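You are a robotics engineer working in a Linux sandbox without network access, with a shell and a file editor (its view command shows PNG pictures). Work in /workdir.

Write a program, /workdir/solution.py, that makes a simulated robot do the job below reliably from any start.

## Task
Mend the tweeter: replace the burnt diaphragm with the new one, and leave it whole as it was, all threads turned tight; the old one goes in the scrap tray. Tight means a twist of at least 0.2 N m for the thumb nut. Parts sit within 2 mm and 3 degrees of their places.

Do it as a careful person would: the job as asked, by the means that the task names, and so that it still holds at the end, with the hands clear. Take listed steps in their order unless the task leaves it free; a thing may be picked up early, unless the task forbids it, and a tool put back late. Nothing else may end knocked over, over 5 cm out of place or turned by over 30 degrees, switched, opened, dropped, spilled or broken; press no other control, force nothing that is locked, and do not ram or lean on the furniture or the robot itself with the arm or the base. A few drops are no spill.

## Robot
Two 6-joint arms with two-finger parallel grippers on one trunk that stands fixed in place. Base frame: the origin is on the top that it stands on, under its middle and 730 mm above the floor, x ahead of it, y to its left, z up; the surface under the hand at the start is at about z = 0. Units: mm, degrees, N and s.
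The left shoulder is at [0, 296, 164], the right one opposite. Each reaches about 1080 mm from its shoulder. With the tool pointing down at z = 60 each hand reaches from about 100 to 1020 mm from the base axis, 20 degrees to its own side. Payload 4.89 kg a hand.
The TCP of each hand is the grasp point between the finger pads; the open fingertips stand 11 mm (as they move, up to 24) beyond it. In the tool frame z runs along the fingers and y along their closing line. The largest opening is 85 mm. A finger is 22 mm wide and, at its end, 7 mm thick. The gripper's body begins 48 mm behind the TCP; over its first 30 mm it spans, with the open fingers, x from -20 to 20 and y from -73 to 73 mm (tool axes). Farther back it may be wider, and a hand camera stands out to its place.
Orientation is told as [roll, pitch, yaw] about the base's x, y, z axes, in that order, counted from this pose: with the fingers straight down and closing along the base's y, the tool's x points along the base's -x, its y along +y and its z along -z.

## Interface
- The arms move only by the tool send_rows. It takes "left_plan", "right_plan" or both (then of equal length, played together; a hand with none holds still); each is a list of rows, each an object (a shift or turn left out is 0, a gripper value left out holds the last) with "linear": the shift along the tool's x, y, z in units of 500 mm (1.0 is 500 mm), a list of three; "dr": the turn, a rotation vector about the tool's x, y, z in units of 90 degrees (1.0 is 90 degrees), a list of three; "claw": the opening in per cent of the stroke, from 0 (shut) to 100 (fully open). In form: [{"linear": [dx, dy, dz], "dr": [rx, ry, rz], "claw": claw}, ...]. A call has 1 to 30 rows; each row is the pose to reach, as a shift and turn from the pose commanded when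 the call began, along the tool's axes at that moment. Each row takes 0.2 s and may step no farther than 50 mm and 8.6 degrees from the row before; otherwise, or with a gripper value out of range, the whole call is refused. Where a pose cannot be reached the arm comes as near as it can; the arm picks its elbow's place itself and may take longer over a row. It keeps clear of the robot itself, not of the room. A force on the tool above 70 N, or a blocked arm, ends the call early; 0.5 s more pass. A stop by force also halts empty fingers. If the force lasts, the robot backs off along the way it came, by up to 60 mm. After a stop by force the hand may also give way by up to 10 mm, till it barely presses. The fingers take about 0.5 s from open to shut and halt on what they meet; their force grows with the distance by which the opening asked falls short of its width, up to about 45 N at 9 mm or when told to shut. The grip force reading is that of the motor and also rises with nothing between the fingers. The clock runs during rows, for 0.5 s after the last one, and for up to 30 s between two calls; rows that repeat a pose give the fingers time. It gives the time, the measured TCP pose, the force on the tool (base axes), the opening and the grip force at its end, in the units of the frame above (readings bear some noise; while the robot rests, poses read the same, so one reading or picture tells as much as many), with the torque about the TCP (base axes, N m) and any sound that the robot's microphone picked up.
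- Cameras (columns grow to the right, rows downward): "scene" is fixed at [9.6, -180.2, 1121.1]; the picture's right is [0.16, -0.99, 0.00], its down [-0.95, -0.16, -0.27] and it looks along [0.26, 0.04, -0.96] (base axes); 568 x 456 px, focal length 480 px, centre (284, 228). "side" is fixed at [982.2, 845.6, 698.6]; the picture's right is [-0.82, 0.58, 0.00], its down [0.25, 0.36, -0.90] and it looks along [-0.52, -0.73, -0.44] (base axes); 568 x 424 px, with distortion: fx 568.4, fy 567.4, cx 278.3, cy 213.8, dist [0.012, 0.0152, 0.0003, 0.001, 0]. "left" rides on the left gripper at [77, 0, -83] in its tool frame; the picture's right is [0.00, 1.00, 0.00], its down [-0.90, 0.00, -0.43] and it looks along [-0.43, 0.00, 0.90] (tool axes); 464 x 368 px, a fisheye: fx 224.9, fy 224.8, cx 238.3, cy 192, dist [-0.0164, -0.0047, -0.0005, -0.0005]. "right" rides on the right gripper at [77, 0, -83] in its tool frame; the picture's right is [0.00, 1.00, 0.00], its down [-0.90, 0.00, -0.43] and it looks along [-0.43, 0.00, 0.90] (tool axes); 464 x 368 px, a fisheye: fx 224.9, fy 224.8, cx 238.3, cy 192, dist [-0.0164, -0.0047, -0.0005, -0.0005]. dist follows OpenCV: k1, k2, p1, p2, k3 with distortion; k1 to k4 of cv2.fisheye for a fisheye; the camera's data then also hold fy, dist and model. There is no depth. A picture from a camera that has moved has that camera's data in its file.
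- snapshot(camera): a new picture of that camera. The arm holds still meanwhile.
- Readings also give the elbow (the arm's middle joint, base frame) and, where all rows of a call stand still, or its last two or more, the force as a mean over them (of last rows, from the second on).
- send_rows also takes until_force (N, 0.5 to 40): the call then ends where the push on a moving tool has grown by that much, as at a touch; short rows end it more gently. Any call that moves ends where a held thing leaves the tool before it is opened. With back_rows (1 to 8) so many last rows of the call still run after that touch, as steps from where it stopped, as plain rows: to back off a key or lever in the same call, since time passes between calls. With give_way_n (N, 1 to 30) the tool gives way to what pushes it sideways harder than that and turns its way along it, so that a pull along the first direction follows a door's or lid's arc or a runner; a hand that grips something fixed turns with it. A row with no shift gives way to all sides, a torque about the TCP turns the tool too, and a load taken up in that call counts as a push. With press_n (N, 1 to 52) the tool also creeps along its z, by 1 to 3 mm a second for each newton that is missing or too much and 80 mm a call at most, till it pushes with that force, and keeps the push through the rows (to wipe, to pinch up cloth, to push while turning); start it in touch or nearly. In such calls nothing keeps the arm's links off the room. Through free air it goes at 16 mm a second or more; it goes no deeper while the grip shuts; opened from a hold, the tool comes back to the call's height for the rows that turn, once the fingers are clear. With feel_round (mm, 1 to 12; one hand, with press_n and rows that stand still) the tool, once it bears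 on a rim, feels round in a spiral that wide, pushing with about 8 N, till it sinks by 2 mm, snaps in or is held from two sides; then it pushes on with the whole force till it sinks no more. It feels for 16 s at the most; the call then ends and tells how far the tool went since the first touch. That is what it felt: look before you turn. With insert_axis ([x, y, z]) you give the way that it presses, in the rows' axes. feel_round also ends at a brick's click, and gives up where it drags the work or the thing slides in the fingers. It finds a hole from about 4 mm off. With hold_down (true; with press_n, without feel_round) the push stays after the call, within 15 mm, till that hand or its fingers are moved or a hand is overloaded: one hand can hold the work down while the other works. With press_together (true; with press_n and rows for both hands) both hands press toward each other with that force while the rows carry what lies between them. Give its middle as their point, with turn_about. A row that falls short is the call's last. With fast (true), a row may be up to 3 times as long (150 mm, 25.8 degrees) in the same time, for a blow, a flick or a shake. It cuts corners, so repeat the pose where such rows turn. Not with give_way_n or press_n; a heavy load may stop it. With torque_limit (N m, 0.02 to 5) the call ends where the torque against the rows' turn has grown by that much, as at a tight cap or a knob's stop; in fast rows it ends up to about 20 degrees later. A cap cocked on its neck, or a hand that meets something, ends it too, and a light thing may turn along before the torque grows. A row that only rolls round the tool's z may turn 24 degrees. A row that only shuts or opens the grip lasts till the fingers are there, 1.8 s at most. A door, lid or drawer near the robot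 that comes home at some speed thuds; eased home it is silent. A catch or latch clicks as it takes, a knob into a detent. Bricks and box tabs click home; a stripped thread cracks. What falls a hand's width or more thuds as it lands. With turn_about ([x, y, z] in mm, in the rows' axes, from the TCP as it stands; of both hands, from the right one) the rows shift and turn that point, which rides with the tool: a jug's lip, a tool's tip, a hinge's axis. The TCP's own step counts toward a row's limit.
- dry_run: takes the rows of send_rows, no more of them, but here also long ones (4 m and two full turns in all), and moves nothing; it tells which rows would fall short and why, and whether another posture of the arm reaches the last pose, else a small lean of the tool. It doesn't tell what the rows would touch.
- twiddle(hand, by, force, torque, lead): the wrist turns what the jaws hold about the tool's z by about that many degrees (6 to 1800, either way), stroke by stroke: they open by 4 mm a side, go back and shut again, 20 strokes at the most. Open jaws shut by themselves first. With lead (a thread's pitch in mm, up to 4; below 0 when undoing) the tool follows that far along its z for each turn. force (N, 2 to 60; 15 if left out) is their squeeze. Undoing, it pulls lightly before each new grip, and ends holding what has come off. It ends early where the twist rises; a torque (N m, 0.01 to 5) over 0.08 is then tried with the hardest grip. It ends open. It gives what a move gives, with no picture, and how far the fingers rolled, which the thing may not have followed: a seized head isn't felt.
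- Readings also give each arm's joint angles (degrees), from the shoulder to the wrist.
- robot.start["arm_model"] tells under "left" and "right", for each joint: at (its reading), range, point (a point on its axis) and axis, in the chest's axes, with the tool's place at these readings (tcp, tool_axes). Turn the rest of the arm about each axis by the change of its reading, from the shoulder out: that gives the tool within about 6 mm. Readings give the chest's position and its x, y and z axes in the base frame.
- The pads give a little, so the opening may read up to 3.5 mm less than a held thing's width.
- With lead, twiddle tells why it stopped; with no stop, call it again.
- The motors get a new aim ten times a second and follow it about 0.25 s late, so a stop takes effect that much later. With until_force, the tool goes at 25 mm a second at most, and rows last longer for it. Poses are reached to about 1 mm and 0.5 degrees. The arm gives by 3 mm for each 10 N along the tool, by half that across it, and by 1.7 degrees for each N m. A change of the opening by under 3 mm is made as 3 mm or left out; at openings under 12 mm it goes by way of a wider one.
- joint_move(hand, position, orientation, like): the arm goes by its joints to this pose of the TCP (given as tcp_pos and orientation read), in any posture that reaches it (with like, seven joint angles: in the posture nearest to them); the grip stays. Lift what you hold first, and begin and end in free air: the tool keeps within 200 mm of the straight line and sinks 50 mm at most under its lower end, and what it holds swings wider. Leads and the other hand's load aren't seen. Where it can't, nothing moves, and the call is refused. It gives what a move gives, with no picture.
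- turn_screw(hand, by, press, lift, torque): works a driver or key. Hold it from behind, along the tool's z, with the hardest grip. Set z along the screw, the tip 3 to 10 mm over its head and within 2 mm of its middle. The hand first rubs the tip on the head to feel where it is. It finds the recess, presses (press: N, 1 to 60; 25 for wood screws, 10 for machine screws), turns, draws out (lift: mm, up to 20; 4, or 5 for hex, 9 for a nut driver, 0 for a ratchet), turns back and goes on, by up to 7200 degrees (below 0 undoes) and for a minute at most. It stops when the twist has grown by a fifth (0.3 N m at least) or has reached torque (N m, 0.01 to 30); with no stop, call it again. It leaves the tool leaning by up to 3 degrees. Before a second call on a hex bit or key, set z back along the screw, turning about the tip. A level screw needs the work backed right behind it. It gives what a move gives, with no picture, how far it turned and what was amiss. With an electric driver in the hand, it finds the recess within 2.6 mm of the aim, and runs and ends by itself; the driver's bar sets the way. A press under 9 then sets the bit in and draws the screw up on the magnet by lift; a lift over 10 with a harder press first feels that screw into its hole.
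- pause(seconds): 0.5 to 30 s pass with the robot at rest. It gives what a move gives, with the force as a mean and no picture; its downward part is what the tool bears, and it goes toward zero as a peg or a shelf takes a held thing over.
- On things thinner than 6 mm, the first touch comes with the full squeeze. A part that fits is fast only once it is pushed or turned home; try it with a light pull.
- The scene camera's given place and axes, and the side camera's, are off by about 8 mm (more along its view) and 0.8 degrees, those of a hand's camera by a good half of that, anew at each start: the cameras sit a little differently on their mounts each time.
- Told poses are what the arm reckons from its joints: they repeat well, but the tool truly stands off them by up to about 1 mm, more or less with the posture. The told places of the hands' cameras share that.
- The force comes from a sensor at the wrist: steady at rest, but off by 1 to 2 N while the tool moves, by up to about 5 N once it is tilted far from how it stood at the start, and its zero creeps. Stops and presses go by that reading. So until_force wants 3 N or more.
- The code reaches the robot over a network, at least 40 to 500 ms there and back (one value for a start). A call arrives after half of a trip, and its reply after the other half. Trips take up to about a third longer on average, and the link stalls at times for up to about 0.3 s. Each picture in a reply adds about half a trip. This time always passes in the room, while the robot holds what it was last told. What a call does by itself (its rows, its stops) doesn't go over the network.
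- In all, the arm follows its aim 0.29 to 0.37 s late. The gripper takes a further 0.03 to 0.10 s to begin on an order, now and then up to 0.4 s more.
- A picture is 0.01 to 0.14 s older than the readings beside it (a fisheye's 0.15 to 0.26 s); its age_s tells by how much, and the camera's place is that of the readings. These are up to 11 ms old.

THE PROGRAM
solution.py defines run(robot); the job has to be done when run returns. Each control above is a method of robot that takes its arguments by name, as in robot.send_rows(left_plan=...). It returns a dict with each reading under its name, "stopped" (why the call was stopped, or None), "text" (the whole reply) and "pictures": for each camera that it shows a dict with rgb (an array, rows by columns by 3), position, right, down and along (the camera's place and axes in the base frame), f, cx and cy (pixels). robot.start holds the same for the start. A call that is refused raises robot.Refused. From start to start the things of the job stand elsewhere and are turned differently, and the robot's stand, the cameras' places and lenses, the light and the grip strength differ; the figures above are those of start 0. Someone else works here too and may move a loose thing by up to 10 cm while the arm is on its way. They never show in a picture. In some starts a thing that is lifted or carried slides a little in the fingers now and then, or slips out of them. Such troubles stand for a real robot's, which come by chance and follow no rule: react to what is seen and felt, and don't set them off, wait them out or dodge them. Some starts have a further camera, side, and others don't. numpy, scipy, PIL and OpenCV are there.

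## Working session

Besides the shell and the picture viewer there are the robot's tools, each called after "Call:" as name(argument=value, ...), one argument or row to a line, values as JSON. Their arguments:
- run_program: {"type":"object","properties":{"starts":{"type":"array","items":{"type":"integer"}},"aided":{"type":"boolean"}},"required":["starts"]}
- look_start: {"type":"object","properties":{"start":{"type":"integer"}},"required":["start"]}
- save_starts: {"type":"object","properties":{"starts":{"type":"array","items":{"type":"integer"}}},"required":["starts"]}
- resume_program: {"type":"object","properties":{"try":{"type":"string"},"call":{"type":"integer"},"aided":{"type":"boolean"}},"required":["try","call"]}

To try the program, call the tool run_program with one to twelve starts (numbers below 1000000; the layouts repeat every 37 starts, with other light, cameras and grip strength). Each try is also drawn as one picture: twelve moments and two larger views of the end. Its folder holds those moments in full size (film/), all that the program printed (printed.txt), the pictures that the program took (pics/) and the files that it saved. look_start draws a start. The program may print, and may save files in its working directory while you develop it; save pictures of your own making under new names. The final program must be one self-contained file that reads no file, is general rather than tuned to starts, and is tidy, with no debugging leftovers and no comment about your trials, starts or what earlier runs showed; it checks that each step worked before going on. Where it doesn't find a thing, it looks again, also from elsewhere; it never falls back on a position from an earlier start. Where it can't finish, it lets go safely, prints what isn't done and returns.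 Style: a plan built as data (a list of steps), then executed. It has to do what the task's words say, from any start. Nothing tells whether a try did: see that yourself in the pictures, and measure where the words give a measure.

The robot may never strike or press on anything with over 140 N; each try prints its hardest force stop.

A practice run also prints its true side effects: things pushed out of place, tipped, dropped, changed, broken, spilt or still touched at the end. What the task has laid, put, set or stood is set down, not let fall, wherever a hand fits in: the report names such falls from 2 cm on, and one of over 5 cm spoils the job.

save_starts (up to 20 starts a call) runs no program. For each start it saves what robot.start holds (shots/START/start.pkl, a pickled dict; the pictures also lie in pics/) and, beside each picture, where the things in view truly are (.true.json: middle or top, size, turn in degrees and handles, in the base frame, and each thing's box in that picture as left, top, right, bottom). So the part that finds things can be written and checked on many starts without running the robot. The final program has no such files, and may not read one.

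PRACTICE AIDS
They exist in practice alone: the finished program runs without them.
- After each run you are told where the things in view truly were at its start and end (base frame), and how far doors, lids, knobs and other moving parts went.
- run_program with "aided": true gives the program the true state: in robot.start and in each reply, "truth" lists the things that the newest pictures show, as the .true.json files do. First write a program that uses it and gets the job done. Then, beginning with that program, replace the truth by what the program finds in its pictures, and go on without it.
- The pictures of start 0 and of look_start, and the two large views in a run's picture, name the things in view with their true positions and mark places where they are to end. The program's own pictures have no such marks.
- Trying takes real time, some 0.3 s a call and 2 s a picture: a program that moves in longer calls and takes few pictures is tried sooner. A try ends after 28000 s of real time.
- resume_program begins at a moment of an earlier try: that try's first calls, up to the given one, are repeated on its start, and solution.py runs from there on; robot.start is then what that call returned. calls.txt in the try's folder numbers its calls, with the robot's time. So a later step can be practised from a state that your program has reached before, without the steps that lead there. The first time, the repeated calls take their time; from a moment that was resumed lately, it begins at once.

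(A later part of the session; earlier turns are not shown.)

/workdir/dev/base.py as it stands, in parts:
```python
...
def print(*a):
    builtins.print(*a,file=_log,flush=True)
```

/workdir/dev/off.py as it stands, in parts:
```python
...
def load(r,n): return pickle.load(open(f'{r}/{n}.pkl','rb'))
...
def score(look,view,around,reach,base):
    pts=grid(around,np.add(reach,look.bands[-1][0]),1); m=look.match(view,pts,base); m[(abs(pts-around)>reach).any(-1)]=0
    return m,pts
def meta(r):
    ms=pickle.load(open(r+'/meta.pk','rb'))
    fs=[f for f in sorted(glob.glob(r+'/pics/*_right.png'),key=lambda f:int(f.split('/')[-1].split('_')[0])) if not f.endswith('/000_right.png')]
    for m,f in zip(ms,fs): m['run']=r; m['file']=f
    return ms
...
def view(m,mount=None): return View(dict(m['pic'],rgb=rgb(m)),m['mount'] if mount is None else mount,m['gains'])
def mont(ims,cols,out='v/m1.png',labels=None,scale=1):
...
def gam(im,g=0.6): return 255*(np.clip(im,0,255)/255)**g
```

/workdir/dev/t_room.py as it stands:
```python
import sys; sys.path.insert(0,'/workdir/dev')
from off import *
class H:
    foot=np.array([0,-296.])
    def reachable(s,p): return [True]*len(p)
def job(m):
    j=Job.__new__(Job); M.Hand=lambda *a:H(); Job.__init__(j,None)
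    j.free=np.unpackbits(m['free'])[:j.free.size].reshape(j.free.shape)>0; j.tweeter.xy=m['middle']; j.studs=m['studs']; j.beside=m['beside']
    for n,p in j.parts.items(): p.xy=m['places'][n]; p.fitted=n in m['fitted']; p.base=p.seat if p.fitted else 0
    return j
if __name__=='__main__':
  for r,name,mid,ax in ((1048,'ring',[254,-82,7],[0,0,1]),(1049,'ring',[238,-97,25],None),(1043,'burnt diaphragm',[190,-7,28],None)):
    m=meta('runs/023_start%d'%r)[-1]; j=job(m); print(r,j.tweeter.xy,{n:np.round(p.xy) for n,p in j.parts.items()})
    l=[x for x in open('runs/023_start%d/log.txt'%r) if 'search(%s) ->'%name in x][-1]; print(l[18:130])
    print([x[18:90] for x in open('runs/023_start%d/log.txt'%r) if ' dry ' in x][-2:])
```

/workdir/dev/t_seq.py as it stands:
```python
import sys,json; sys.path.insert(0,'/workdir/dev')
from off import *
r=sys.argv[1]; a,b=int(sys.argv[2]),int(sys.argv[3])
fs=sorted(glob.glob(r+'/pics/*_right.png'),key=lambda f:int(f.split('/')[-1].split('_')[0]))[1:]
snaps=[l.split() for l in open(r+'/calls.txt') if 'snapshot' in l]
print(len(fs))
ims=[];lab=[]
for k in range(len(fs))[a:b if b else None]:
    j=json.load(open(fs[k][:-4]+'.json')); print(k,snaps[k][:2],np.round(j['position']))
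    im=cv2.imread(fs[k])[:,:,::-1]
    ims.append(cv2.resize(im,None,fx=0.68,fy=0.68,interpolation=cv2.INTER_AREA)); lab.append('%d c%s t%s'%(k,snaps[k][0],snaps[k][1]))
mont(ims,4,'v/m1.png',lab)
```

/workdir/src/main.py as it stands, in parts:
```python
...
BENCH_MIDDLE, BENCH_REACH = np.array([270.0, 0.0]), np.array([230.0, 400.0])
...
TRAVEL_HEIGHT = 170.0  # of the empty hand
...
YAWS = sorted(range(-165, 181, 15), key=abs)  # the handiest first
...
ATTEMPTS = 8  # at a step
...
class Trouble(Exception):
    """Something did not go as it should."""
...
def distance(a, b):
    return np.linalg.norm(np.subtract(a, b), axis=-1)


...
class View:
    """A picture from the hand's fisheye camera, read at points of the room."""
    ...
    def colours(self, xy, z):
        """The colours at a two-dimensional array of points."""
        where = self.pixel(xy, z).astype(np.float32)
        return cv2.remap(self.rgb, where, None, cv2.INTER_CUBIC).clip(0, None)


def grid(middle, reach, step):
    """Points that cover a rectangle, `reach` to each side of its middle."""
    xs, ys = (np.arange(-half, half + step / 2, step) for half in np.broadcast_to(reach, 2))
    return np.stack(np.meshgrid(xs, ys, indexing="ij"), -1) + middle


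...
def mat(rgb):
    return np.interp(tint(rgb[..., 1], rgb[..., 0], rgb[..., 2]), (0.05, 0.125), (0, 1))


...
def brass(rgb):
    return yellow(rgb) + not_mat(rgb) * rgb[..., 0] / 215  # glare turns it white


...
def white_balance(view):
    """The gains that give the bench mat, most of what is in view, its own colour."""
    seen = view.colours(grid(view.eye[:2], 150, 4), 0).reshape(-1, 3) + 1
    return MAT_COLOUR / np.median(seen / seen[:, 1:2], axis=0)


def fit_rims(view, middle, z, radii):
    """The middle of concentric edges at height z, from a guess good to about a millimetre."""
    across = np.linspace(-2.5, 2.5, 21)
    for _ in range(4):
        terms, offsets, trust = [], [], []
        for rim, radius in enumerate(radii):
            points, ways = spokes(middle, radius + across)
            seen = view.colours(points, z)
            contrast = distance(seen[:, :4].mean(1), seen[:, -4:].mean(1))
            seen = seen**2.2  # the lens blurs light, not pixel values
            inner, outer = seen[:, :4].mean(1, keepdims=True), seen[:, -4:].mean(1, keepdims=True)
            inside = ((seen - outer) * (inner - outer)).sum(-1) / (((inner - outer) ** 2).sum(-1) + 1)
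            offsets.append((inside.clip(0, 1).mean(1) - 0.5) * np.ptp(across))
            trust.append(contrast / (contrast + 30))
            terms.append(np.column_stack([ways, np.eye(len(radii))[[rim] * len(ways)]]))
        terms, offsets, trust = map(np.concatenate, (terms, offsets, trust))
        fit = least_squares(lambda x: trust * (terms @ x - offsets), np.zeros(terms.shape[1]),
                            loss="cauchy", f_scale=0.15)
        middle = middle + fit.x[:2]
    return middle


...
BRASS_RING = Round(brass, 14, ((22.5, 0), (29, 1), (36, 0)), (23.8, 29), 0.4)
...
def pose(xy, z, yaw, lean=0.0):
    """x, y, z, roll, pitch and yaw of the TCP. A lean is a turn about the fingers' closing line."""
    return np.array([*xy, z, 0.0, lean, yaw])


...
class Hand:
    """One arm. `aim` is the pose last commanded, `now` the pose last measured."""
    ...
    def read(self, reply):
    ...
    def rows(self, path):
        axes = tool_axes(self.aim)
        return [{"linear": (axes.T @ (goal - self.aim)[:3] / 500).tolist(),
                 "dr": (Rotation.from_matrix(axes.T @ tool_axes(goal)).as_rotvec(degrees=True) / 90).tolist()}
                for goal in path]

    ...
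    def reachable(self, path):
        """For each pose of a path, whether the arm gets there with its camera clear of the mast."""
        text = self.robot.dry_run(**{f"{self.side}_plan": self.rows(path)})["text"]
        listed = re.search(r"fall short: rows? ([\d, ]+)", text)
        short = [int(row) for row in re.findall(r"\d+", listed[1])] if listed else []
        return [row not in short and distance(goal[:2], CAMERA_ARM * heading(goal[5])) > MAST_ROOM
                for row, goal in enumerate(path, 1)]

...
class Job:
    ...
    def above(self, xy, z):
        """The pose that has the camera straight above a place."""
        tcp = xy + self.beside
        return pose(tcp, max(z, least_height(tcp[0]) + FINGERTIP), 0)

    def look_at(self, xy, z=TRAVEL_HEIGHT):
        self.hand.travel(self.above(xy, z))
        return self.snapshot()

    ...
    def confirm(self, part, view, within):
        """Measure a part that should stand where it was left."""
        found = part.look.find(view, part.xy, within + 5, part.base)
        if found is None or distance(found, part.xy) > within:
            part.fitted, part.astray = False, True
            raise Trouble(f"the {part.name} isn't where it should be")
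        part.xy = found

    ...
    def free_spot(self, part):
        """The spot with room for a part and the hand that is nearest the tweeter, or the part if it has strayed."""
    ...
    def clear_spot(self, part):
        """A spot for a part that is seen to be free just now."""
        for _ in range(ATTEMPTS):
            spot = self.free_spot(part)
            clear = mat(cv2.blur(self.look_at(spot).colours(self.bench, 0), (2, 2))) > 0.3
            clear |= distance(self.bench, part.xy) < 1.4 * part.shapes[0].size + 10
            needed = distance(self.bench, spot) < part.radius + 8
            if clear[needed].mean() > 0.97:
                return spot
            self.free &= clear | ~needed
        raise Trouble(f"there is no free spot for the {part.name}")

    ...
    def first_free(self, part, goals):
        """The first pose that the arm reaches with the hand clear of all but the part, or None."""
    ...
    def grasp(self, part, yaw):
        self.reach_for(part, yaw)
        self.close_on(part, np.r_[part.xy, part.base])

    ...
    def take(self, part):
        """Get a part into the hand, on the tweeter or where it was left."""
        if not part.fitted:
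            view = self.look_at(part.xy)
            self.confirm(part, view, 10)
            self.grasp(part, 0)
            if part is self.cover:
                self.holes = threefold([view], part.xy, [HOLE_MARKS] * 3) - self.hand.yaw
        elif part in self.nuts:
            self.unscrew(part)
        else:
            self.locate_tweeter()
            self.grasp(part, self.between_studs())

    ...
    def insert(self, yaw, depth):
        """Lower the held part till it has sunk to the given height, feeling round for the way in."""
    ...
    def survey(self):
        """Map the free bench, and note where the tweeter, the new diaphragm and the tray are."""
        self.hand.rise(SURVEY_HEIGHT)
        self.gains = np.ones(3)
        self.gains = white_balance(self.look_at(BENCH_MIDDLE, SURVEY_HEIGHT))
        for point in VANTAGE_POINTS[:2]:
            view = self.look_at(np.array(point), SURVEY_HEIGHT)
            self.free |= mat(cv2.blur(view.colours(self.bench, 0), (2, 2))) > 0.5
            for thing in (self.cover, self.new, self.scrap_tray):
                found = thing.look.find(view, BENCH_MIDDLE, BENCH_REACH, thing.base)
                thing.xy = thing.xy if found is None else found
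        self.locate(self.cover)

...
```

View /workdir/v/m1.png

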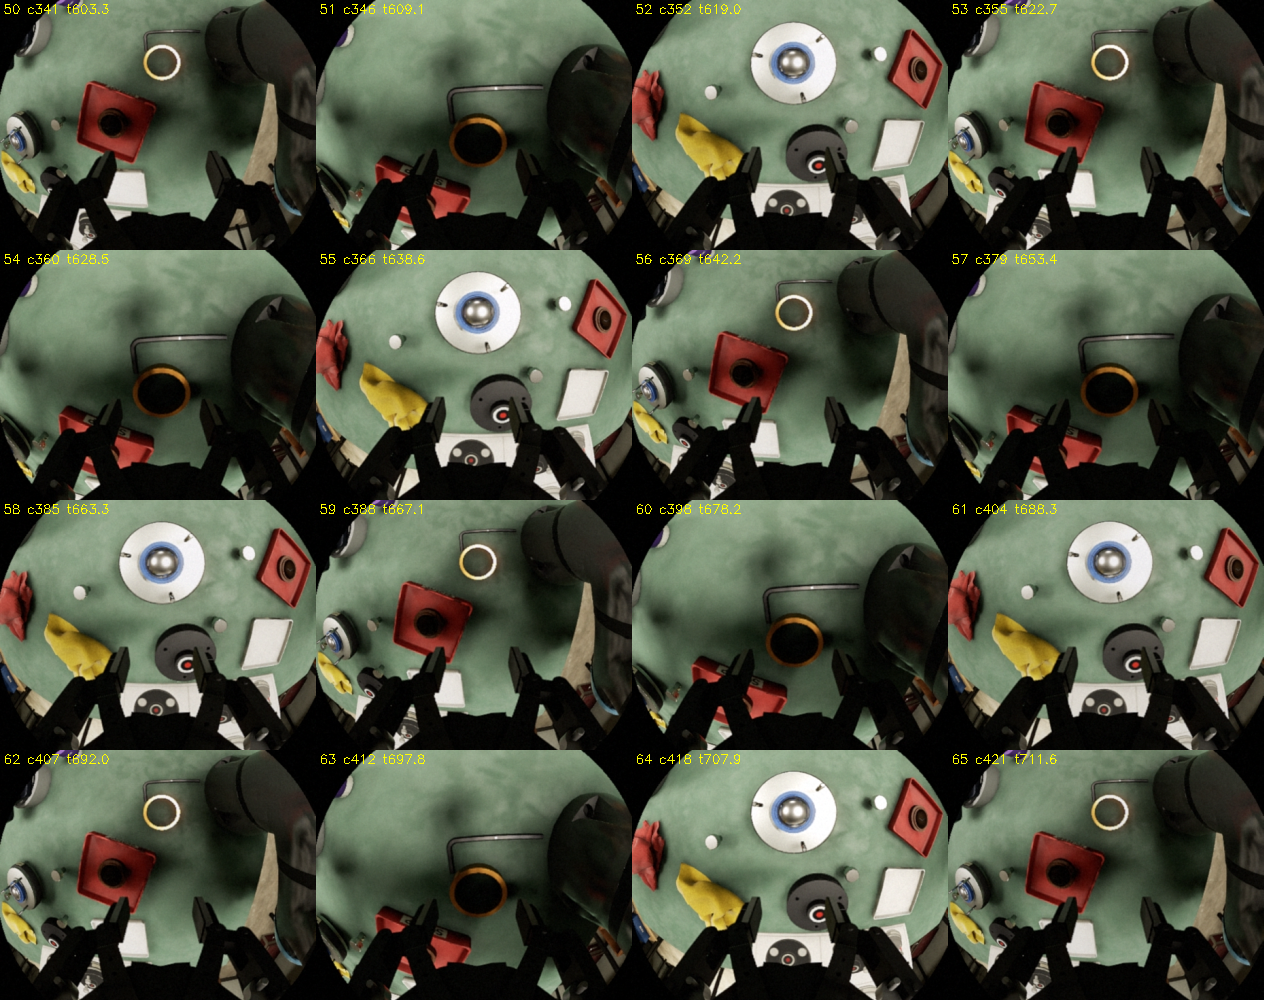

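View /workdir/runs/032_start409319/film.png

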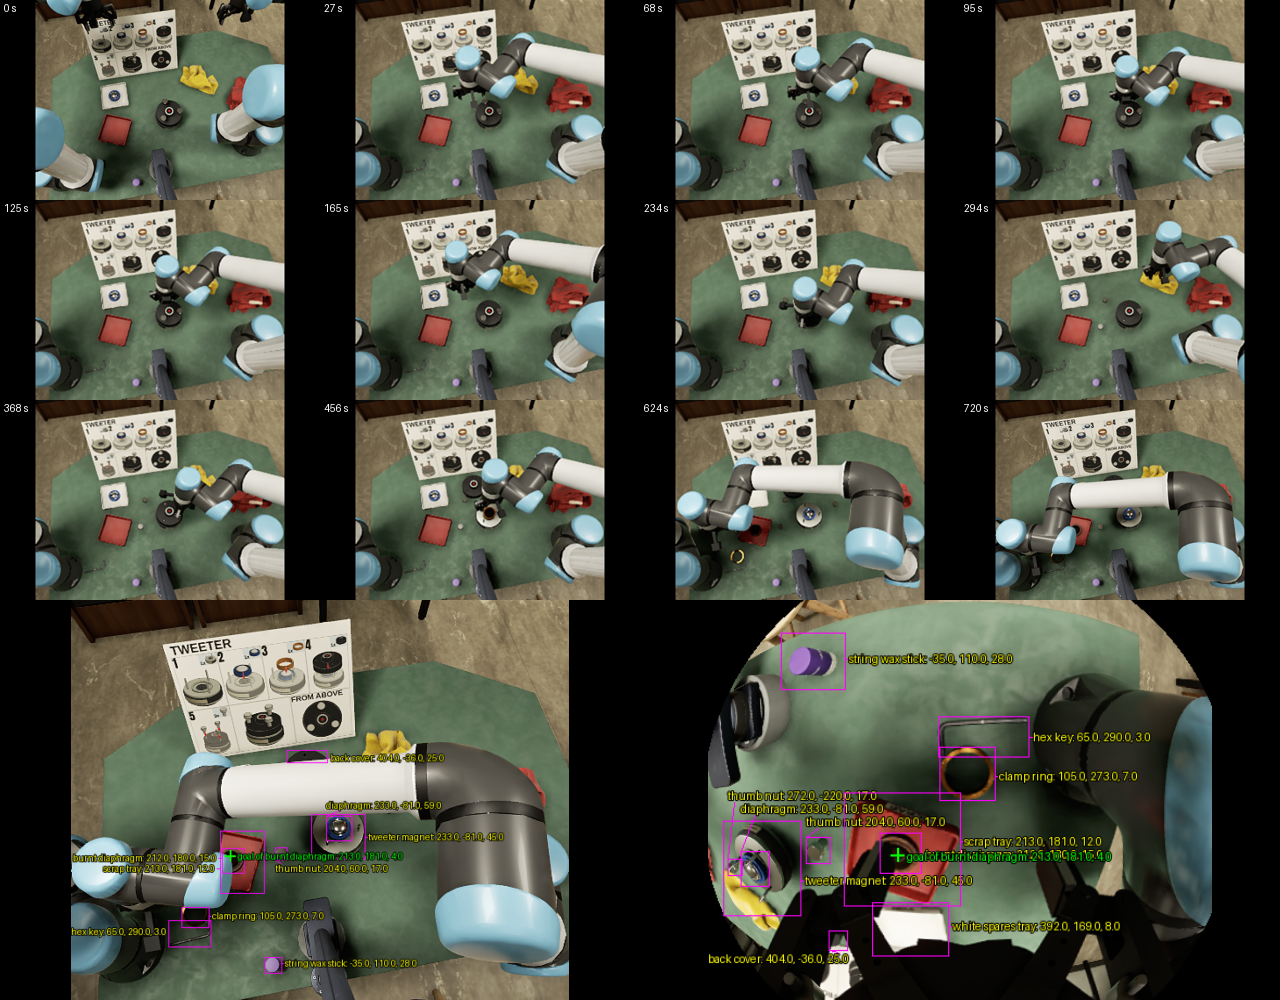

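```bash
cd /workdir; python3 dev/t_seq.py runs/032_start409319 31 47; cat > dev/t_near.py <<'E'
import sys,json; sys.path.insert(0,'/workdir/dev')
from off import *
r='runs/032_start409319'
fs=sorted(glob.glob(r+'/pics/*_right.png'),key=lambda f:int(f.split('/')[-1].split('_')[0]))[1:]
def V(k,g=np.ones(3)):
    j=json.load(open(fs[k][:-4]+'.json'))
    return View(dict({a:np.array(x) if isinstance(x,list) else x for a,x in j.items()},rgb=cv2.imread(fs[k])[:,:,::-1]),np.zeros(6),g)
if __name__=='__main__':
  g=white_balance(V(0)); ims=[]
  for k in (45,48,51,54,57,60,63):
    v=V(k,g); m,p=score(BRASS_RING,v,np.array([105.,273]),12,0); b=p.reshape(-1,2)[m.argmax()]; print(k,np.round(v.eye),'%.2f'%m.max(),b)
    c=v.colours(grid(b,45,0.5),14); ims+=[c,brass(c)*150]
  mont(ims,6,'v/m2.png')
E
python3 dev/t_near.py
```

```text
66
31 ['238', '446.3'] [407. -36. 252.]
32 ['240', '449.9'] [107. 271. 252.]
33 ['242', '453.3'] [235. -82. 253.]
34 ['248', '459.6'] [ 159. -102.  186.]
35 ['266', '488.1'] [108. 272. 252.]
36 ['268', '490.3'] [215. 180. 252.]
37 ['270', '493.1'] [236. -82. 252.]
38 ['276', '499.2'] [ 159. -102.  184.]
39 ['290', '525.0'] [215. 180. 252.]
40 ['292', '526.6'] [215. 180. 252.]
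41 ['294', '529.4'] [235. -82. 252.]
42 ['297', '532.6'] [394. 169. 252.]
43 ['302', '538.6'] [315. 169. 139.]
44 ['316', '567.0'] [236. -82. 252.]
45 ['318', '568.6'] [236. -82. 252.]
46 ['321', '572.3'] [108. 271. 252.]
45 [236. -82. 252.] 0.02 [ 96. 261.]
48 [108. 271. 252.] 0.76 [106. 270.]
51 [ 28. 271. 134.] 0.76 [ 99. 270.]
54 [ 29. 271. 134.] 0.75 [ 99. 270.]
57 [ 29. 272. 134.] 0.74 [ 99. 270.]
60 [ 28. 271. 134.] 0.76 [ 99. 270.]
63 [ 28. 271. 133.] 0.75 [ 99. 270.]
```

View /workdir/v/m1.png

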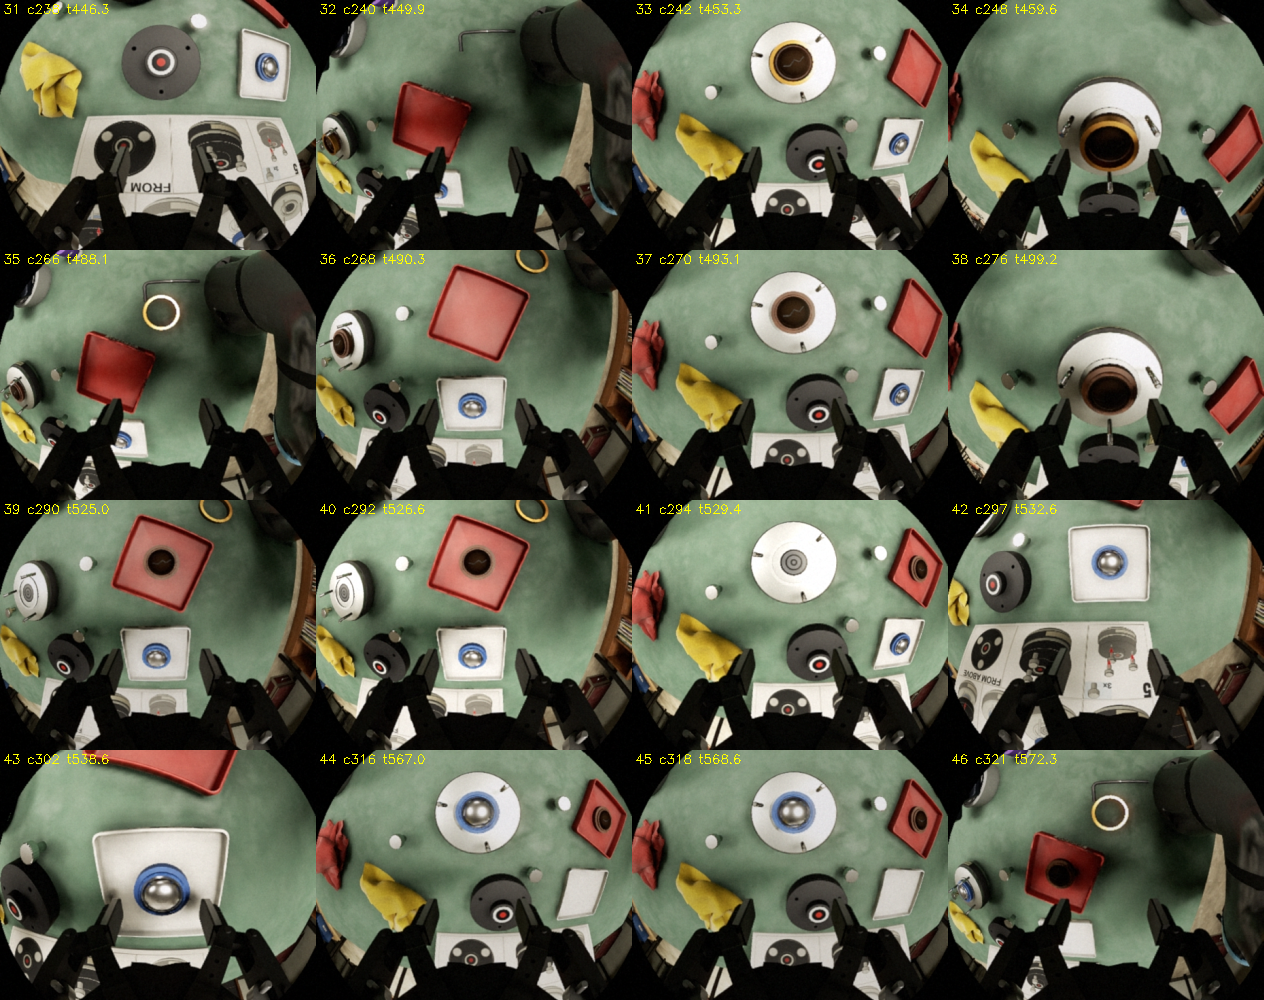

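View /workdir/v/m2.png

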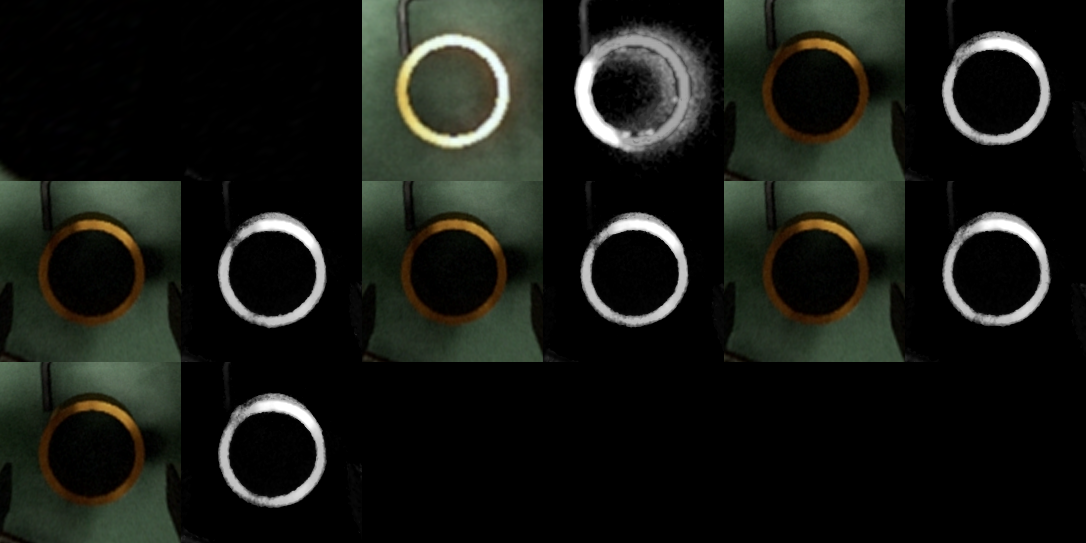

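```bash
cd /workdir; cat > /tmp/x_probe.py <<'E'
def run(robot):
    s = robot.start
    print(s.get("stopped"), s["right_tcp_pos"], s["right_orientation"], s["right_ft_force"])
    print([l for l in s["text"].split("\n") if not l.startswith(("left_", "right_", "chest", "time"))])
    for k in ("left", "right"):
        print(k, s["arm_model"][k]["point"][0] if "arm_model" in s else None)
    h = Hand.__new__(Hand); h.robot, h.side = robot, "right"
    h.aim = np.r_[s["right_tcp_pos"], s["right_orientation"]]
    for yaw in (0, -15, 15, -30, 30, 60, -60):
        print(yaw, robot.dry_run(right_plan=h.rows([pose((105, 273), 170, yaw), pose((105, 273), 22, yaw)]))["text"][:260])
E
cat src/main.py /tmp/x_probe.py > solution.py; python3 - <<'E'
import pickle,glob
for f in sorted(glob.glob('/workdir/shots/*/start.pkl'))[:6]:
    s=pickle.load(open(f,'rb')); print(f.split('/')[-2],s['arm_model']['left']['point'][:2],s['arm_model']['right']['point'][:2])
E
```

```text
0 [[60.0, 420.0, 0.0], [0.3, 295.6, 0.0]] [[60.0, -420.0, 0.0], [114.5, -293.2, 0.0]]
1 [[60.0, 420.0, 0.0], [19.6, 288.1, 0.0]] [[60.0, -420.0, 0.0], [103.6, -289.1, 0.0]]
10 [[60.0, 420.0, 0.0], [65.9, 282.1, 0.0]] [[60.0, -420.0, 0.0], [34.1, -284.4, 0.0]]
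11 [[60.0, 420.0, 0.0], [-0.4, 295.9, 0.0]] [[60.0, -420.0, 0.0], [138.0, -306.1, 0.0]]
12 [[60.0, 420.0, 0.0], [91.5, 285.6, 0.0]] [[60.0, -420.0, 0.0], [8.1, -292.1, 0.0]]
13 [[60.0, 420.0, 0.0], [42.2, 283.1, 0.0]] [[60.0, -420.0, 0.0], [51.2, -282.3, 0.0]]
```

Call:
resume_program(
  try="032_start409319",
  call=347,
  aided=true,
)

```text
start 409319: the program ran to its end; ended at 612 s after 7 calls; force stops 0; side effects: none; picture: runs/033_start409319/film.png
truly, at the start (base frame, mm): tweeter magnet middle [233.0, -80.0, 45.0], turned -75.0 degrees; diaphragm middle [392.0, 169.0, 15.0], turned -89.0 degrees; back cover middle [233.0, -80.0, 73.0], turned -75.0 degrees; thumb nut middle [278.0, -68.0, 96.0], turned -75.0 degrees; thumb nut middle [201.0, -47.0, 96.0], turned -75.0 degrees; thumb nut middle [221.0, -124.0, 96.0], turned -75.0 degrees; scrap top [213.0, 181.0, 4.0], turned -112.0 degrees; tweeter leaflet middle [594.0, 30.0, 133.0], turned -90.0 degrees; duster middle [411.0, -269.0, 17.0], its own corners [[501.0, -216.0, 1.0], [453.0, -267.0, 1.0], [425.0, -354.0, 2.0], [424.0, -280.0, 47.0]], 30% lying open; white spares tray middle [392.0, 169.0, 8.0], turned -89.0 degrees; red band t-shirt middle [268.0, -487.0, 27.0], its own corners (two of the hem, then the upper outer ends) [[188.0, -450.0, 2.0], [296.0, -590.0, 2.0], [317.0, -529.0, 25.0], [260.0, -394.0, 1.0]], the middle of its top edge [347.0, -508.0, 2.0], 21% lying open
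truly, at the end (base frame, mm): tweeter magnet middle [233.0, -81.0, 45.0], turned -75.0 degrees; diaphragm middle [233.0, -81.0, 59.0], turned -73.0 degrees; clamp ring middle [105.0, 273.0, 7.0], turned -120.0 degrees; back cover middle [404.0, -36.0, 25.0], turned -90.0 degrees; thumb nut middle [335.0, 20.0, 17.0], turned -71.0 degrees; thumb nut middle [204.0, 60.0, 17.0], turned -172.0 degrees; thumb nut middle [272.0, -220.0, 17.0], turned -68.0 degrees; burnt diaphragm middle [212.0, 180.0, 15.0], turned -90.0 degrees; scrap top [213.0, 181.0, 4.0], turned -112.0 degrees; hex key middle [65.0, 290.0, 3.0], turned -86.0 degrees; scrap tray middle [213.0, 181.0, 12.0], turned -112.0 degrees; string wax stick middle [-35.0, 110.0, 28.0], turned 163.0 degrees; white spares tray middle [392.0, 169.0, 8.0], turned -89.0 degrees
None [104.4, 271.5, 52.0] [0.1, 0.2, 0.2] [0.2, -0.1, -0.5]
["right hand out of reach, approached as far as the arm can: row 1 (row 1: the arm would meet the robot's body; short by 3.0 mm and 0.0 degrees)", "right joints allow a turn about the tool's z of: [40.0, -240.0]"]
left [60.0, 420.0, 0.0]
right [60.0, -420.0, 0.0]
0 right hand would fall short: row 2 (row 2: the arm would meet the robot's body; short by 31.0 mm and 0.0 degrees; no clear posture reaches the last pose from here; it does with the tool turned by [21.0, 21.0, 0.0] degrees about the base axes)
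-15 right hand would fall short: row 2 (row 2: the arm would meet the robot's body; short by 28.0 mm and 0.0 degrees; no clear posture reaches the last pose from here; it does with the tool turned by [13.0, 7.0, 0.0] degrees about the base axes)
15 right hand would fall short: row 2 (row 2: the arm would meet the robot's body; short by 31.0 mm and 0.0 degrees; no clear posture reaches the last pose from here; it does with the tool turned by [15.0, 26.0, 0.0] degrees about the base axes)
-30 every row is in reach
30 right hand would fall short: row 2 (row 2: the arm would meet the robot's body; short by 28.0 mm and 0.0 degrees; no clear posture reaches the last pose from here; it does with the tool turned by [14.0, -4.0, 0.0] degrees about the base axes)
60 every row is in reach
-60 right hand would fall short: row 2 (row 2: the arm would meet the other arm; short by 119.0 mm and 0.0 degrees; no clear posture reaches the last pose from here; it does with the tool turned by [13.0, 7.0, 0.0] degrees about the base axes)
```

```bash
cd /workdir; python3 - <<'E'
p='src/main.py'; s=open(p).read()
def rep(a,b):
    global s
    assert s.count(a)==1,(s.count(a),a)
    s=s.replace(a,b)
rep('''def fit_rims(view, middle, z, radii):''','''def bare_bench(view, points):
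    """How surely nothing lies at each point of a grid. Thin things take on the mat's tint, but stay darker."""
    seen = cv2.blur(view.colours(points, 0), (2, 2))
    around = cv2.morphologyEx(seen[..., 1], cv2.MORPH_CLOSE, np.ones((4, 4)))
    return mat(seen) * (seen[..., 1] > 0.75 * around)


def fit_rims(view, middle, z, radii):'''.replace('(4, 4)','(5, 5)'))
rep('''            self.free |= mat(cv2.blur(view.colours(self.bench, 0), (2, 2))) > 0.5
''','''            self.free |= bare_bench(view, self.bench) > 0.5
''')
rep('''        """A spot for a part that is seen to be free just now."""
        for _ in range(ATTEMPTS):
            spot = self.free_spot(part)
            clear = mat(cv2.blur(self.look_at(spot).colours(self.bench, 0), (2, 2))) > 0.3
''','''        """A spot for a part that is in easy reach, and seen to be free just now."""
        for _ in range(ATTEMPTS):
            spot = self.free_spot(part)
            if not all(self.hand.reachable([self.above(spot, TRAVEL_HEIGHT), pose(spot, part.hold - 5, 0)])):
                self.free &= distance(self.bench, spot) > 4
                continue
            clear = bare_bench(self.look_at(spot), self.bench) > 0.3
''')
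rep('''            self.confirm(part, view, 10)
            self.grasp(part, 0)
''','''            self.confirm(part, view, 10)
            goal = self.first_free(part, (pose(part.xy, part.base + part.hold + 3, yaw) for yaw in YAWS))
            if goal is None:
                part.astray = True
                raise Trouble(f"the hand has no room at the {part.name}")
            self.grasp(part, goal[5])
''')
open(p,'w').write(s)
E
sed -i 's/foot=np.array(\[0,-296.\])/foot=np.array([60,-420.])/' dev/t_room.py
cat > dev/t_thin.py <<'E'
import sys; sys.path.insert(0,'/workdir/dev')
from t_room import *
ims=[];lab=[];cov=[]
for r in sorted(r for b in ('019','020','022','023','024','025','027') for r in glob.glob(f'runs/{b}_*')):
    ms=meta(r); sv=[m for m in ms if m['step']=='survey'][1:3]
    b=grid(BENCH_MIDDLE,BENCH_REACH,4); old=np.zeros(b.shape[:2],bool); new=old.copy()
    for s in sv:
        v=view(s); old|=mat(cv2.blur(v.colours(b,0),(2,2)))>0.5; new|=bare_bench(v,b)>0.5
    key=(abs(b[...,0]-70)<30)&(abs(b[...,1]-290)<50)
    cov.append((int((~new&key).sum()),int((~old&key).sum()),int((old&~new&~key).sum()),r[5:],gam(v.colours(b,0))*np.where(old,1,0.4)[...,None]*np.where(old&~new,0,1)[...,None]+(old&~new)[...,None]*np.array([255,0,255])))
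cov.sort(key=lambda c:c[0]); print('key cells new/old',[c[:2] for c in cov[:10]],[c[:2] for c in cov[-3:]])
pick=cov[:3]+sorted(cov,key=lambda c:-c[2])[:3]; print([c[:4] for c in pick])
mont([c[4][::-1,::-1] for c in pick],2,'v/m1.png',[c[3] for c in pick],3)
E
OMP_NUM_THREADS=1 python3 dev/t_thin.py
```

```text
key cells new/old [(12, 0), (15, 0), (20, 0), (21, 0), (21, 0), (21, 0), (22, 0), (24, 0), (24, 0), (25, 0)] [(52, 0), (55, 0), (56, 0)]
[(12, 0, 51, '024_start1061'), (15, 0, 104, '027_start1080'), (20, 0, 98, '022_start1029'), (39, 0, 254, '023_start1043'), (34, 0, 242, '019_start1026'), (55, 0, 239, '019_start1030')]
```

View /workdir/v/m1.png

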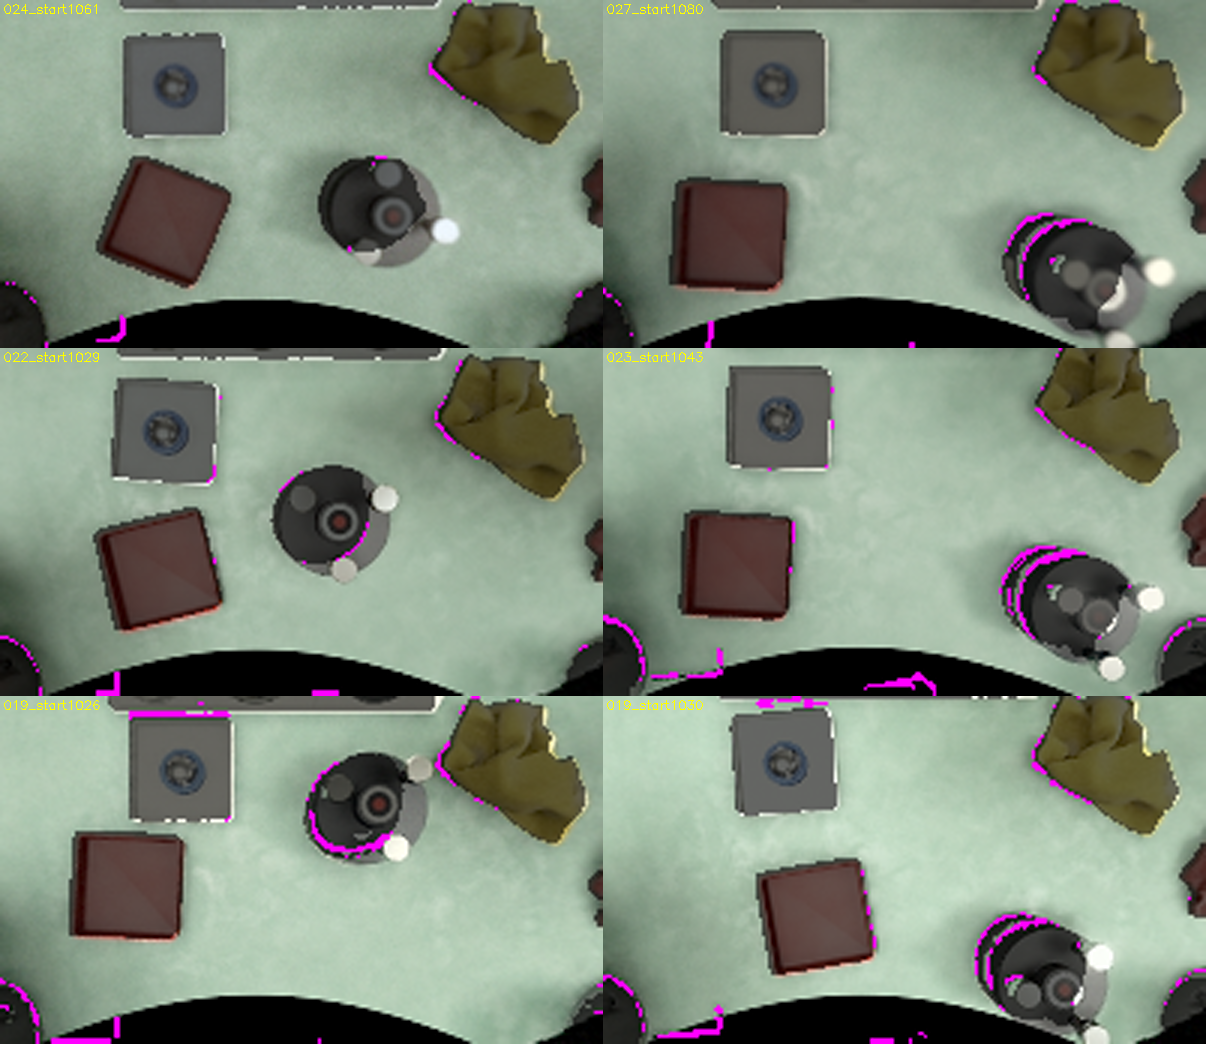

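```bash
cd /workdir && cp dev/final_028.py solution.py && md5sum solution.py src/main.py && diff dev/final_028.py src/main.py; cat dev/build.sh; ls dev; ls runs | tail -5
```

```text
aeeeb66dbbcc0c4ac3983c96c6fb5b51  solution.py
5722321b1e6c543ccb0ef1d23066136b  src/main.py
195a196,202
> def bare_bench(view, points):
>     """How surely nothing lies at each point of a grid. Thin things take on the mat's tint, but stay darker."""
>     seen = cv2.blur(view.colours(points, 0), (2, 2))
>     around = cv2.morphologyEx(seen[..., 1], cv2.MORPH_CLOSE, np.ones((5, 5)))
>     return mat(seen) * (seen[..., 1] > 0.75 * around)
> 
> 
855c862
<         """A spot for a part that is seen to be free just now."""
---
>         """A spot for a part that is in easy reach, and seen to be free just now."""
858c865,868
<             clear = mat(cv2.blur(self.look_at(spot).colours(self.bench, 0), (2, 2))) > 0.3
---
>             if not all(self.hand.reachable([self.above(spot, TRAVEL_HEIGHT), pose(spot, part.hold - 5, 0)])):
>                 self.free &= distance(self.bench, spot) > 4
>                 continue
>             clear = bare_bench(self.look_at(spot), self.bench) > 0.3
991c1001,1005
<             self.grasp(part, 0)
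---
>             goal = self.first_free(part, (pose(part.xy, part.base + part.hold + 3, yaw) for yaw in YAWS))
>             if goal is None:
>                 part.astray = True
>                 raise Trouble(f"the hand has no room at the {part.name}")
>             self.grasp(part, goal[5])
1189c1203
<             self.free |= mat(cv2.blur(view.colours(self.bench, 0), (2, 2))) > 0.5
---
>             self.free |= bare_bench(view, self.bench) > 0.5
#!/bin/sh
cd /workdir; cat src/main.py dev/trailer.py "$@" > solution.py; python3 -c "import ast;ast.parse(open('solution.py').read())"
base.py
build.sh
drops.py
e1.py
e10.py
e11.py
e12.py
e2.py
e3.py
e4.py
e5.py
e6.py
e7.py
e8.py
e9.py
ev.py
final_028.py
lay.py
lg.sh
main_v1.py
main_v2.py
main_v3.py
main_v4.py
main_v5.py
main_v6.py
mont.py
mount0.npy
off.py
pk.py
scores.pk
solid.py
studs.pk
sum.py
t1.py
t10.py
t11.py
t12.py
t13.py
t14.py
t15.py
t16.py
t2.py
t3.py
t4.py
t5.py
t6.py
t7.py
t8.py
t9.py
t_brown.py
t_bull.py
t_burnt.py
t_depth.py
t_fake.py
t_final.py
t_final2.py
t_flip.py
t_free.py
t_free2.py
t_grips.py
t_grips2.py
t_low.py
t_margin.py
t_margin2.py
t_near.py
t_plate.py
t_plate2.py
t_ramp.py
t_ring.py
t_ring2.py
t_room.py
t_scores.py
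t_scores2.py
t_scores3.py
t_seq.py
t_studs.py
t_studs2.py
t_studs3.py
t_thin.py
t_tray.py
t_white.py
trailer.py
trailer_v2.py
v0.py
x1.py
x2.py
x_big.py
x_drop.py
x_inject.py
032_start596451
032_start646272
032_start713910
032_start76033
033_start409319
```

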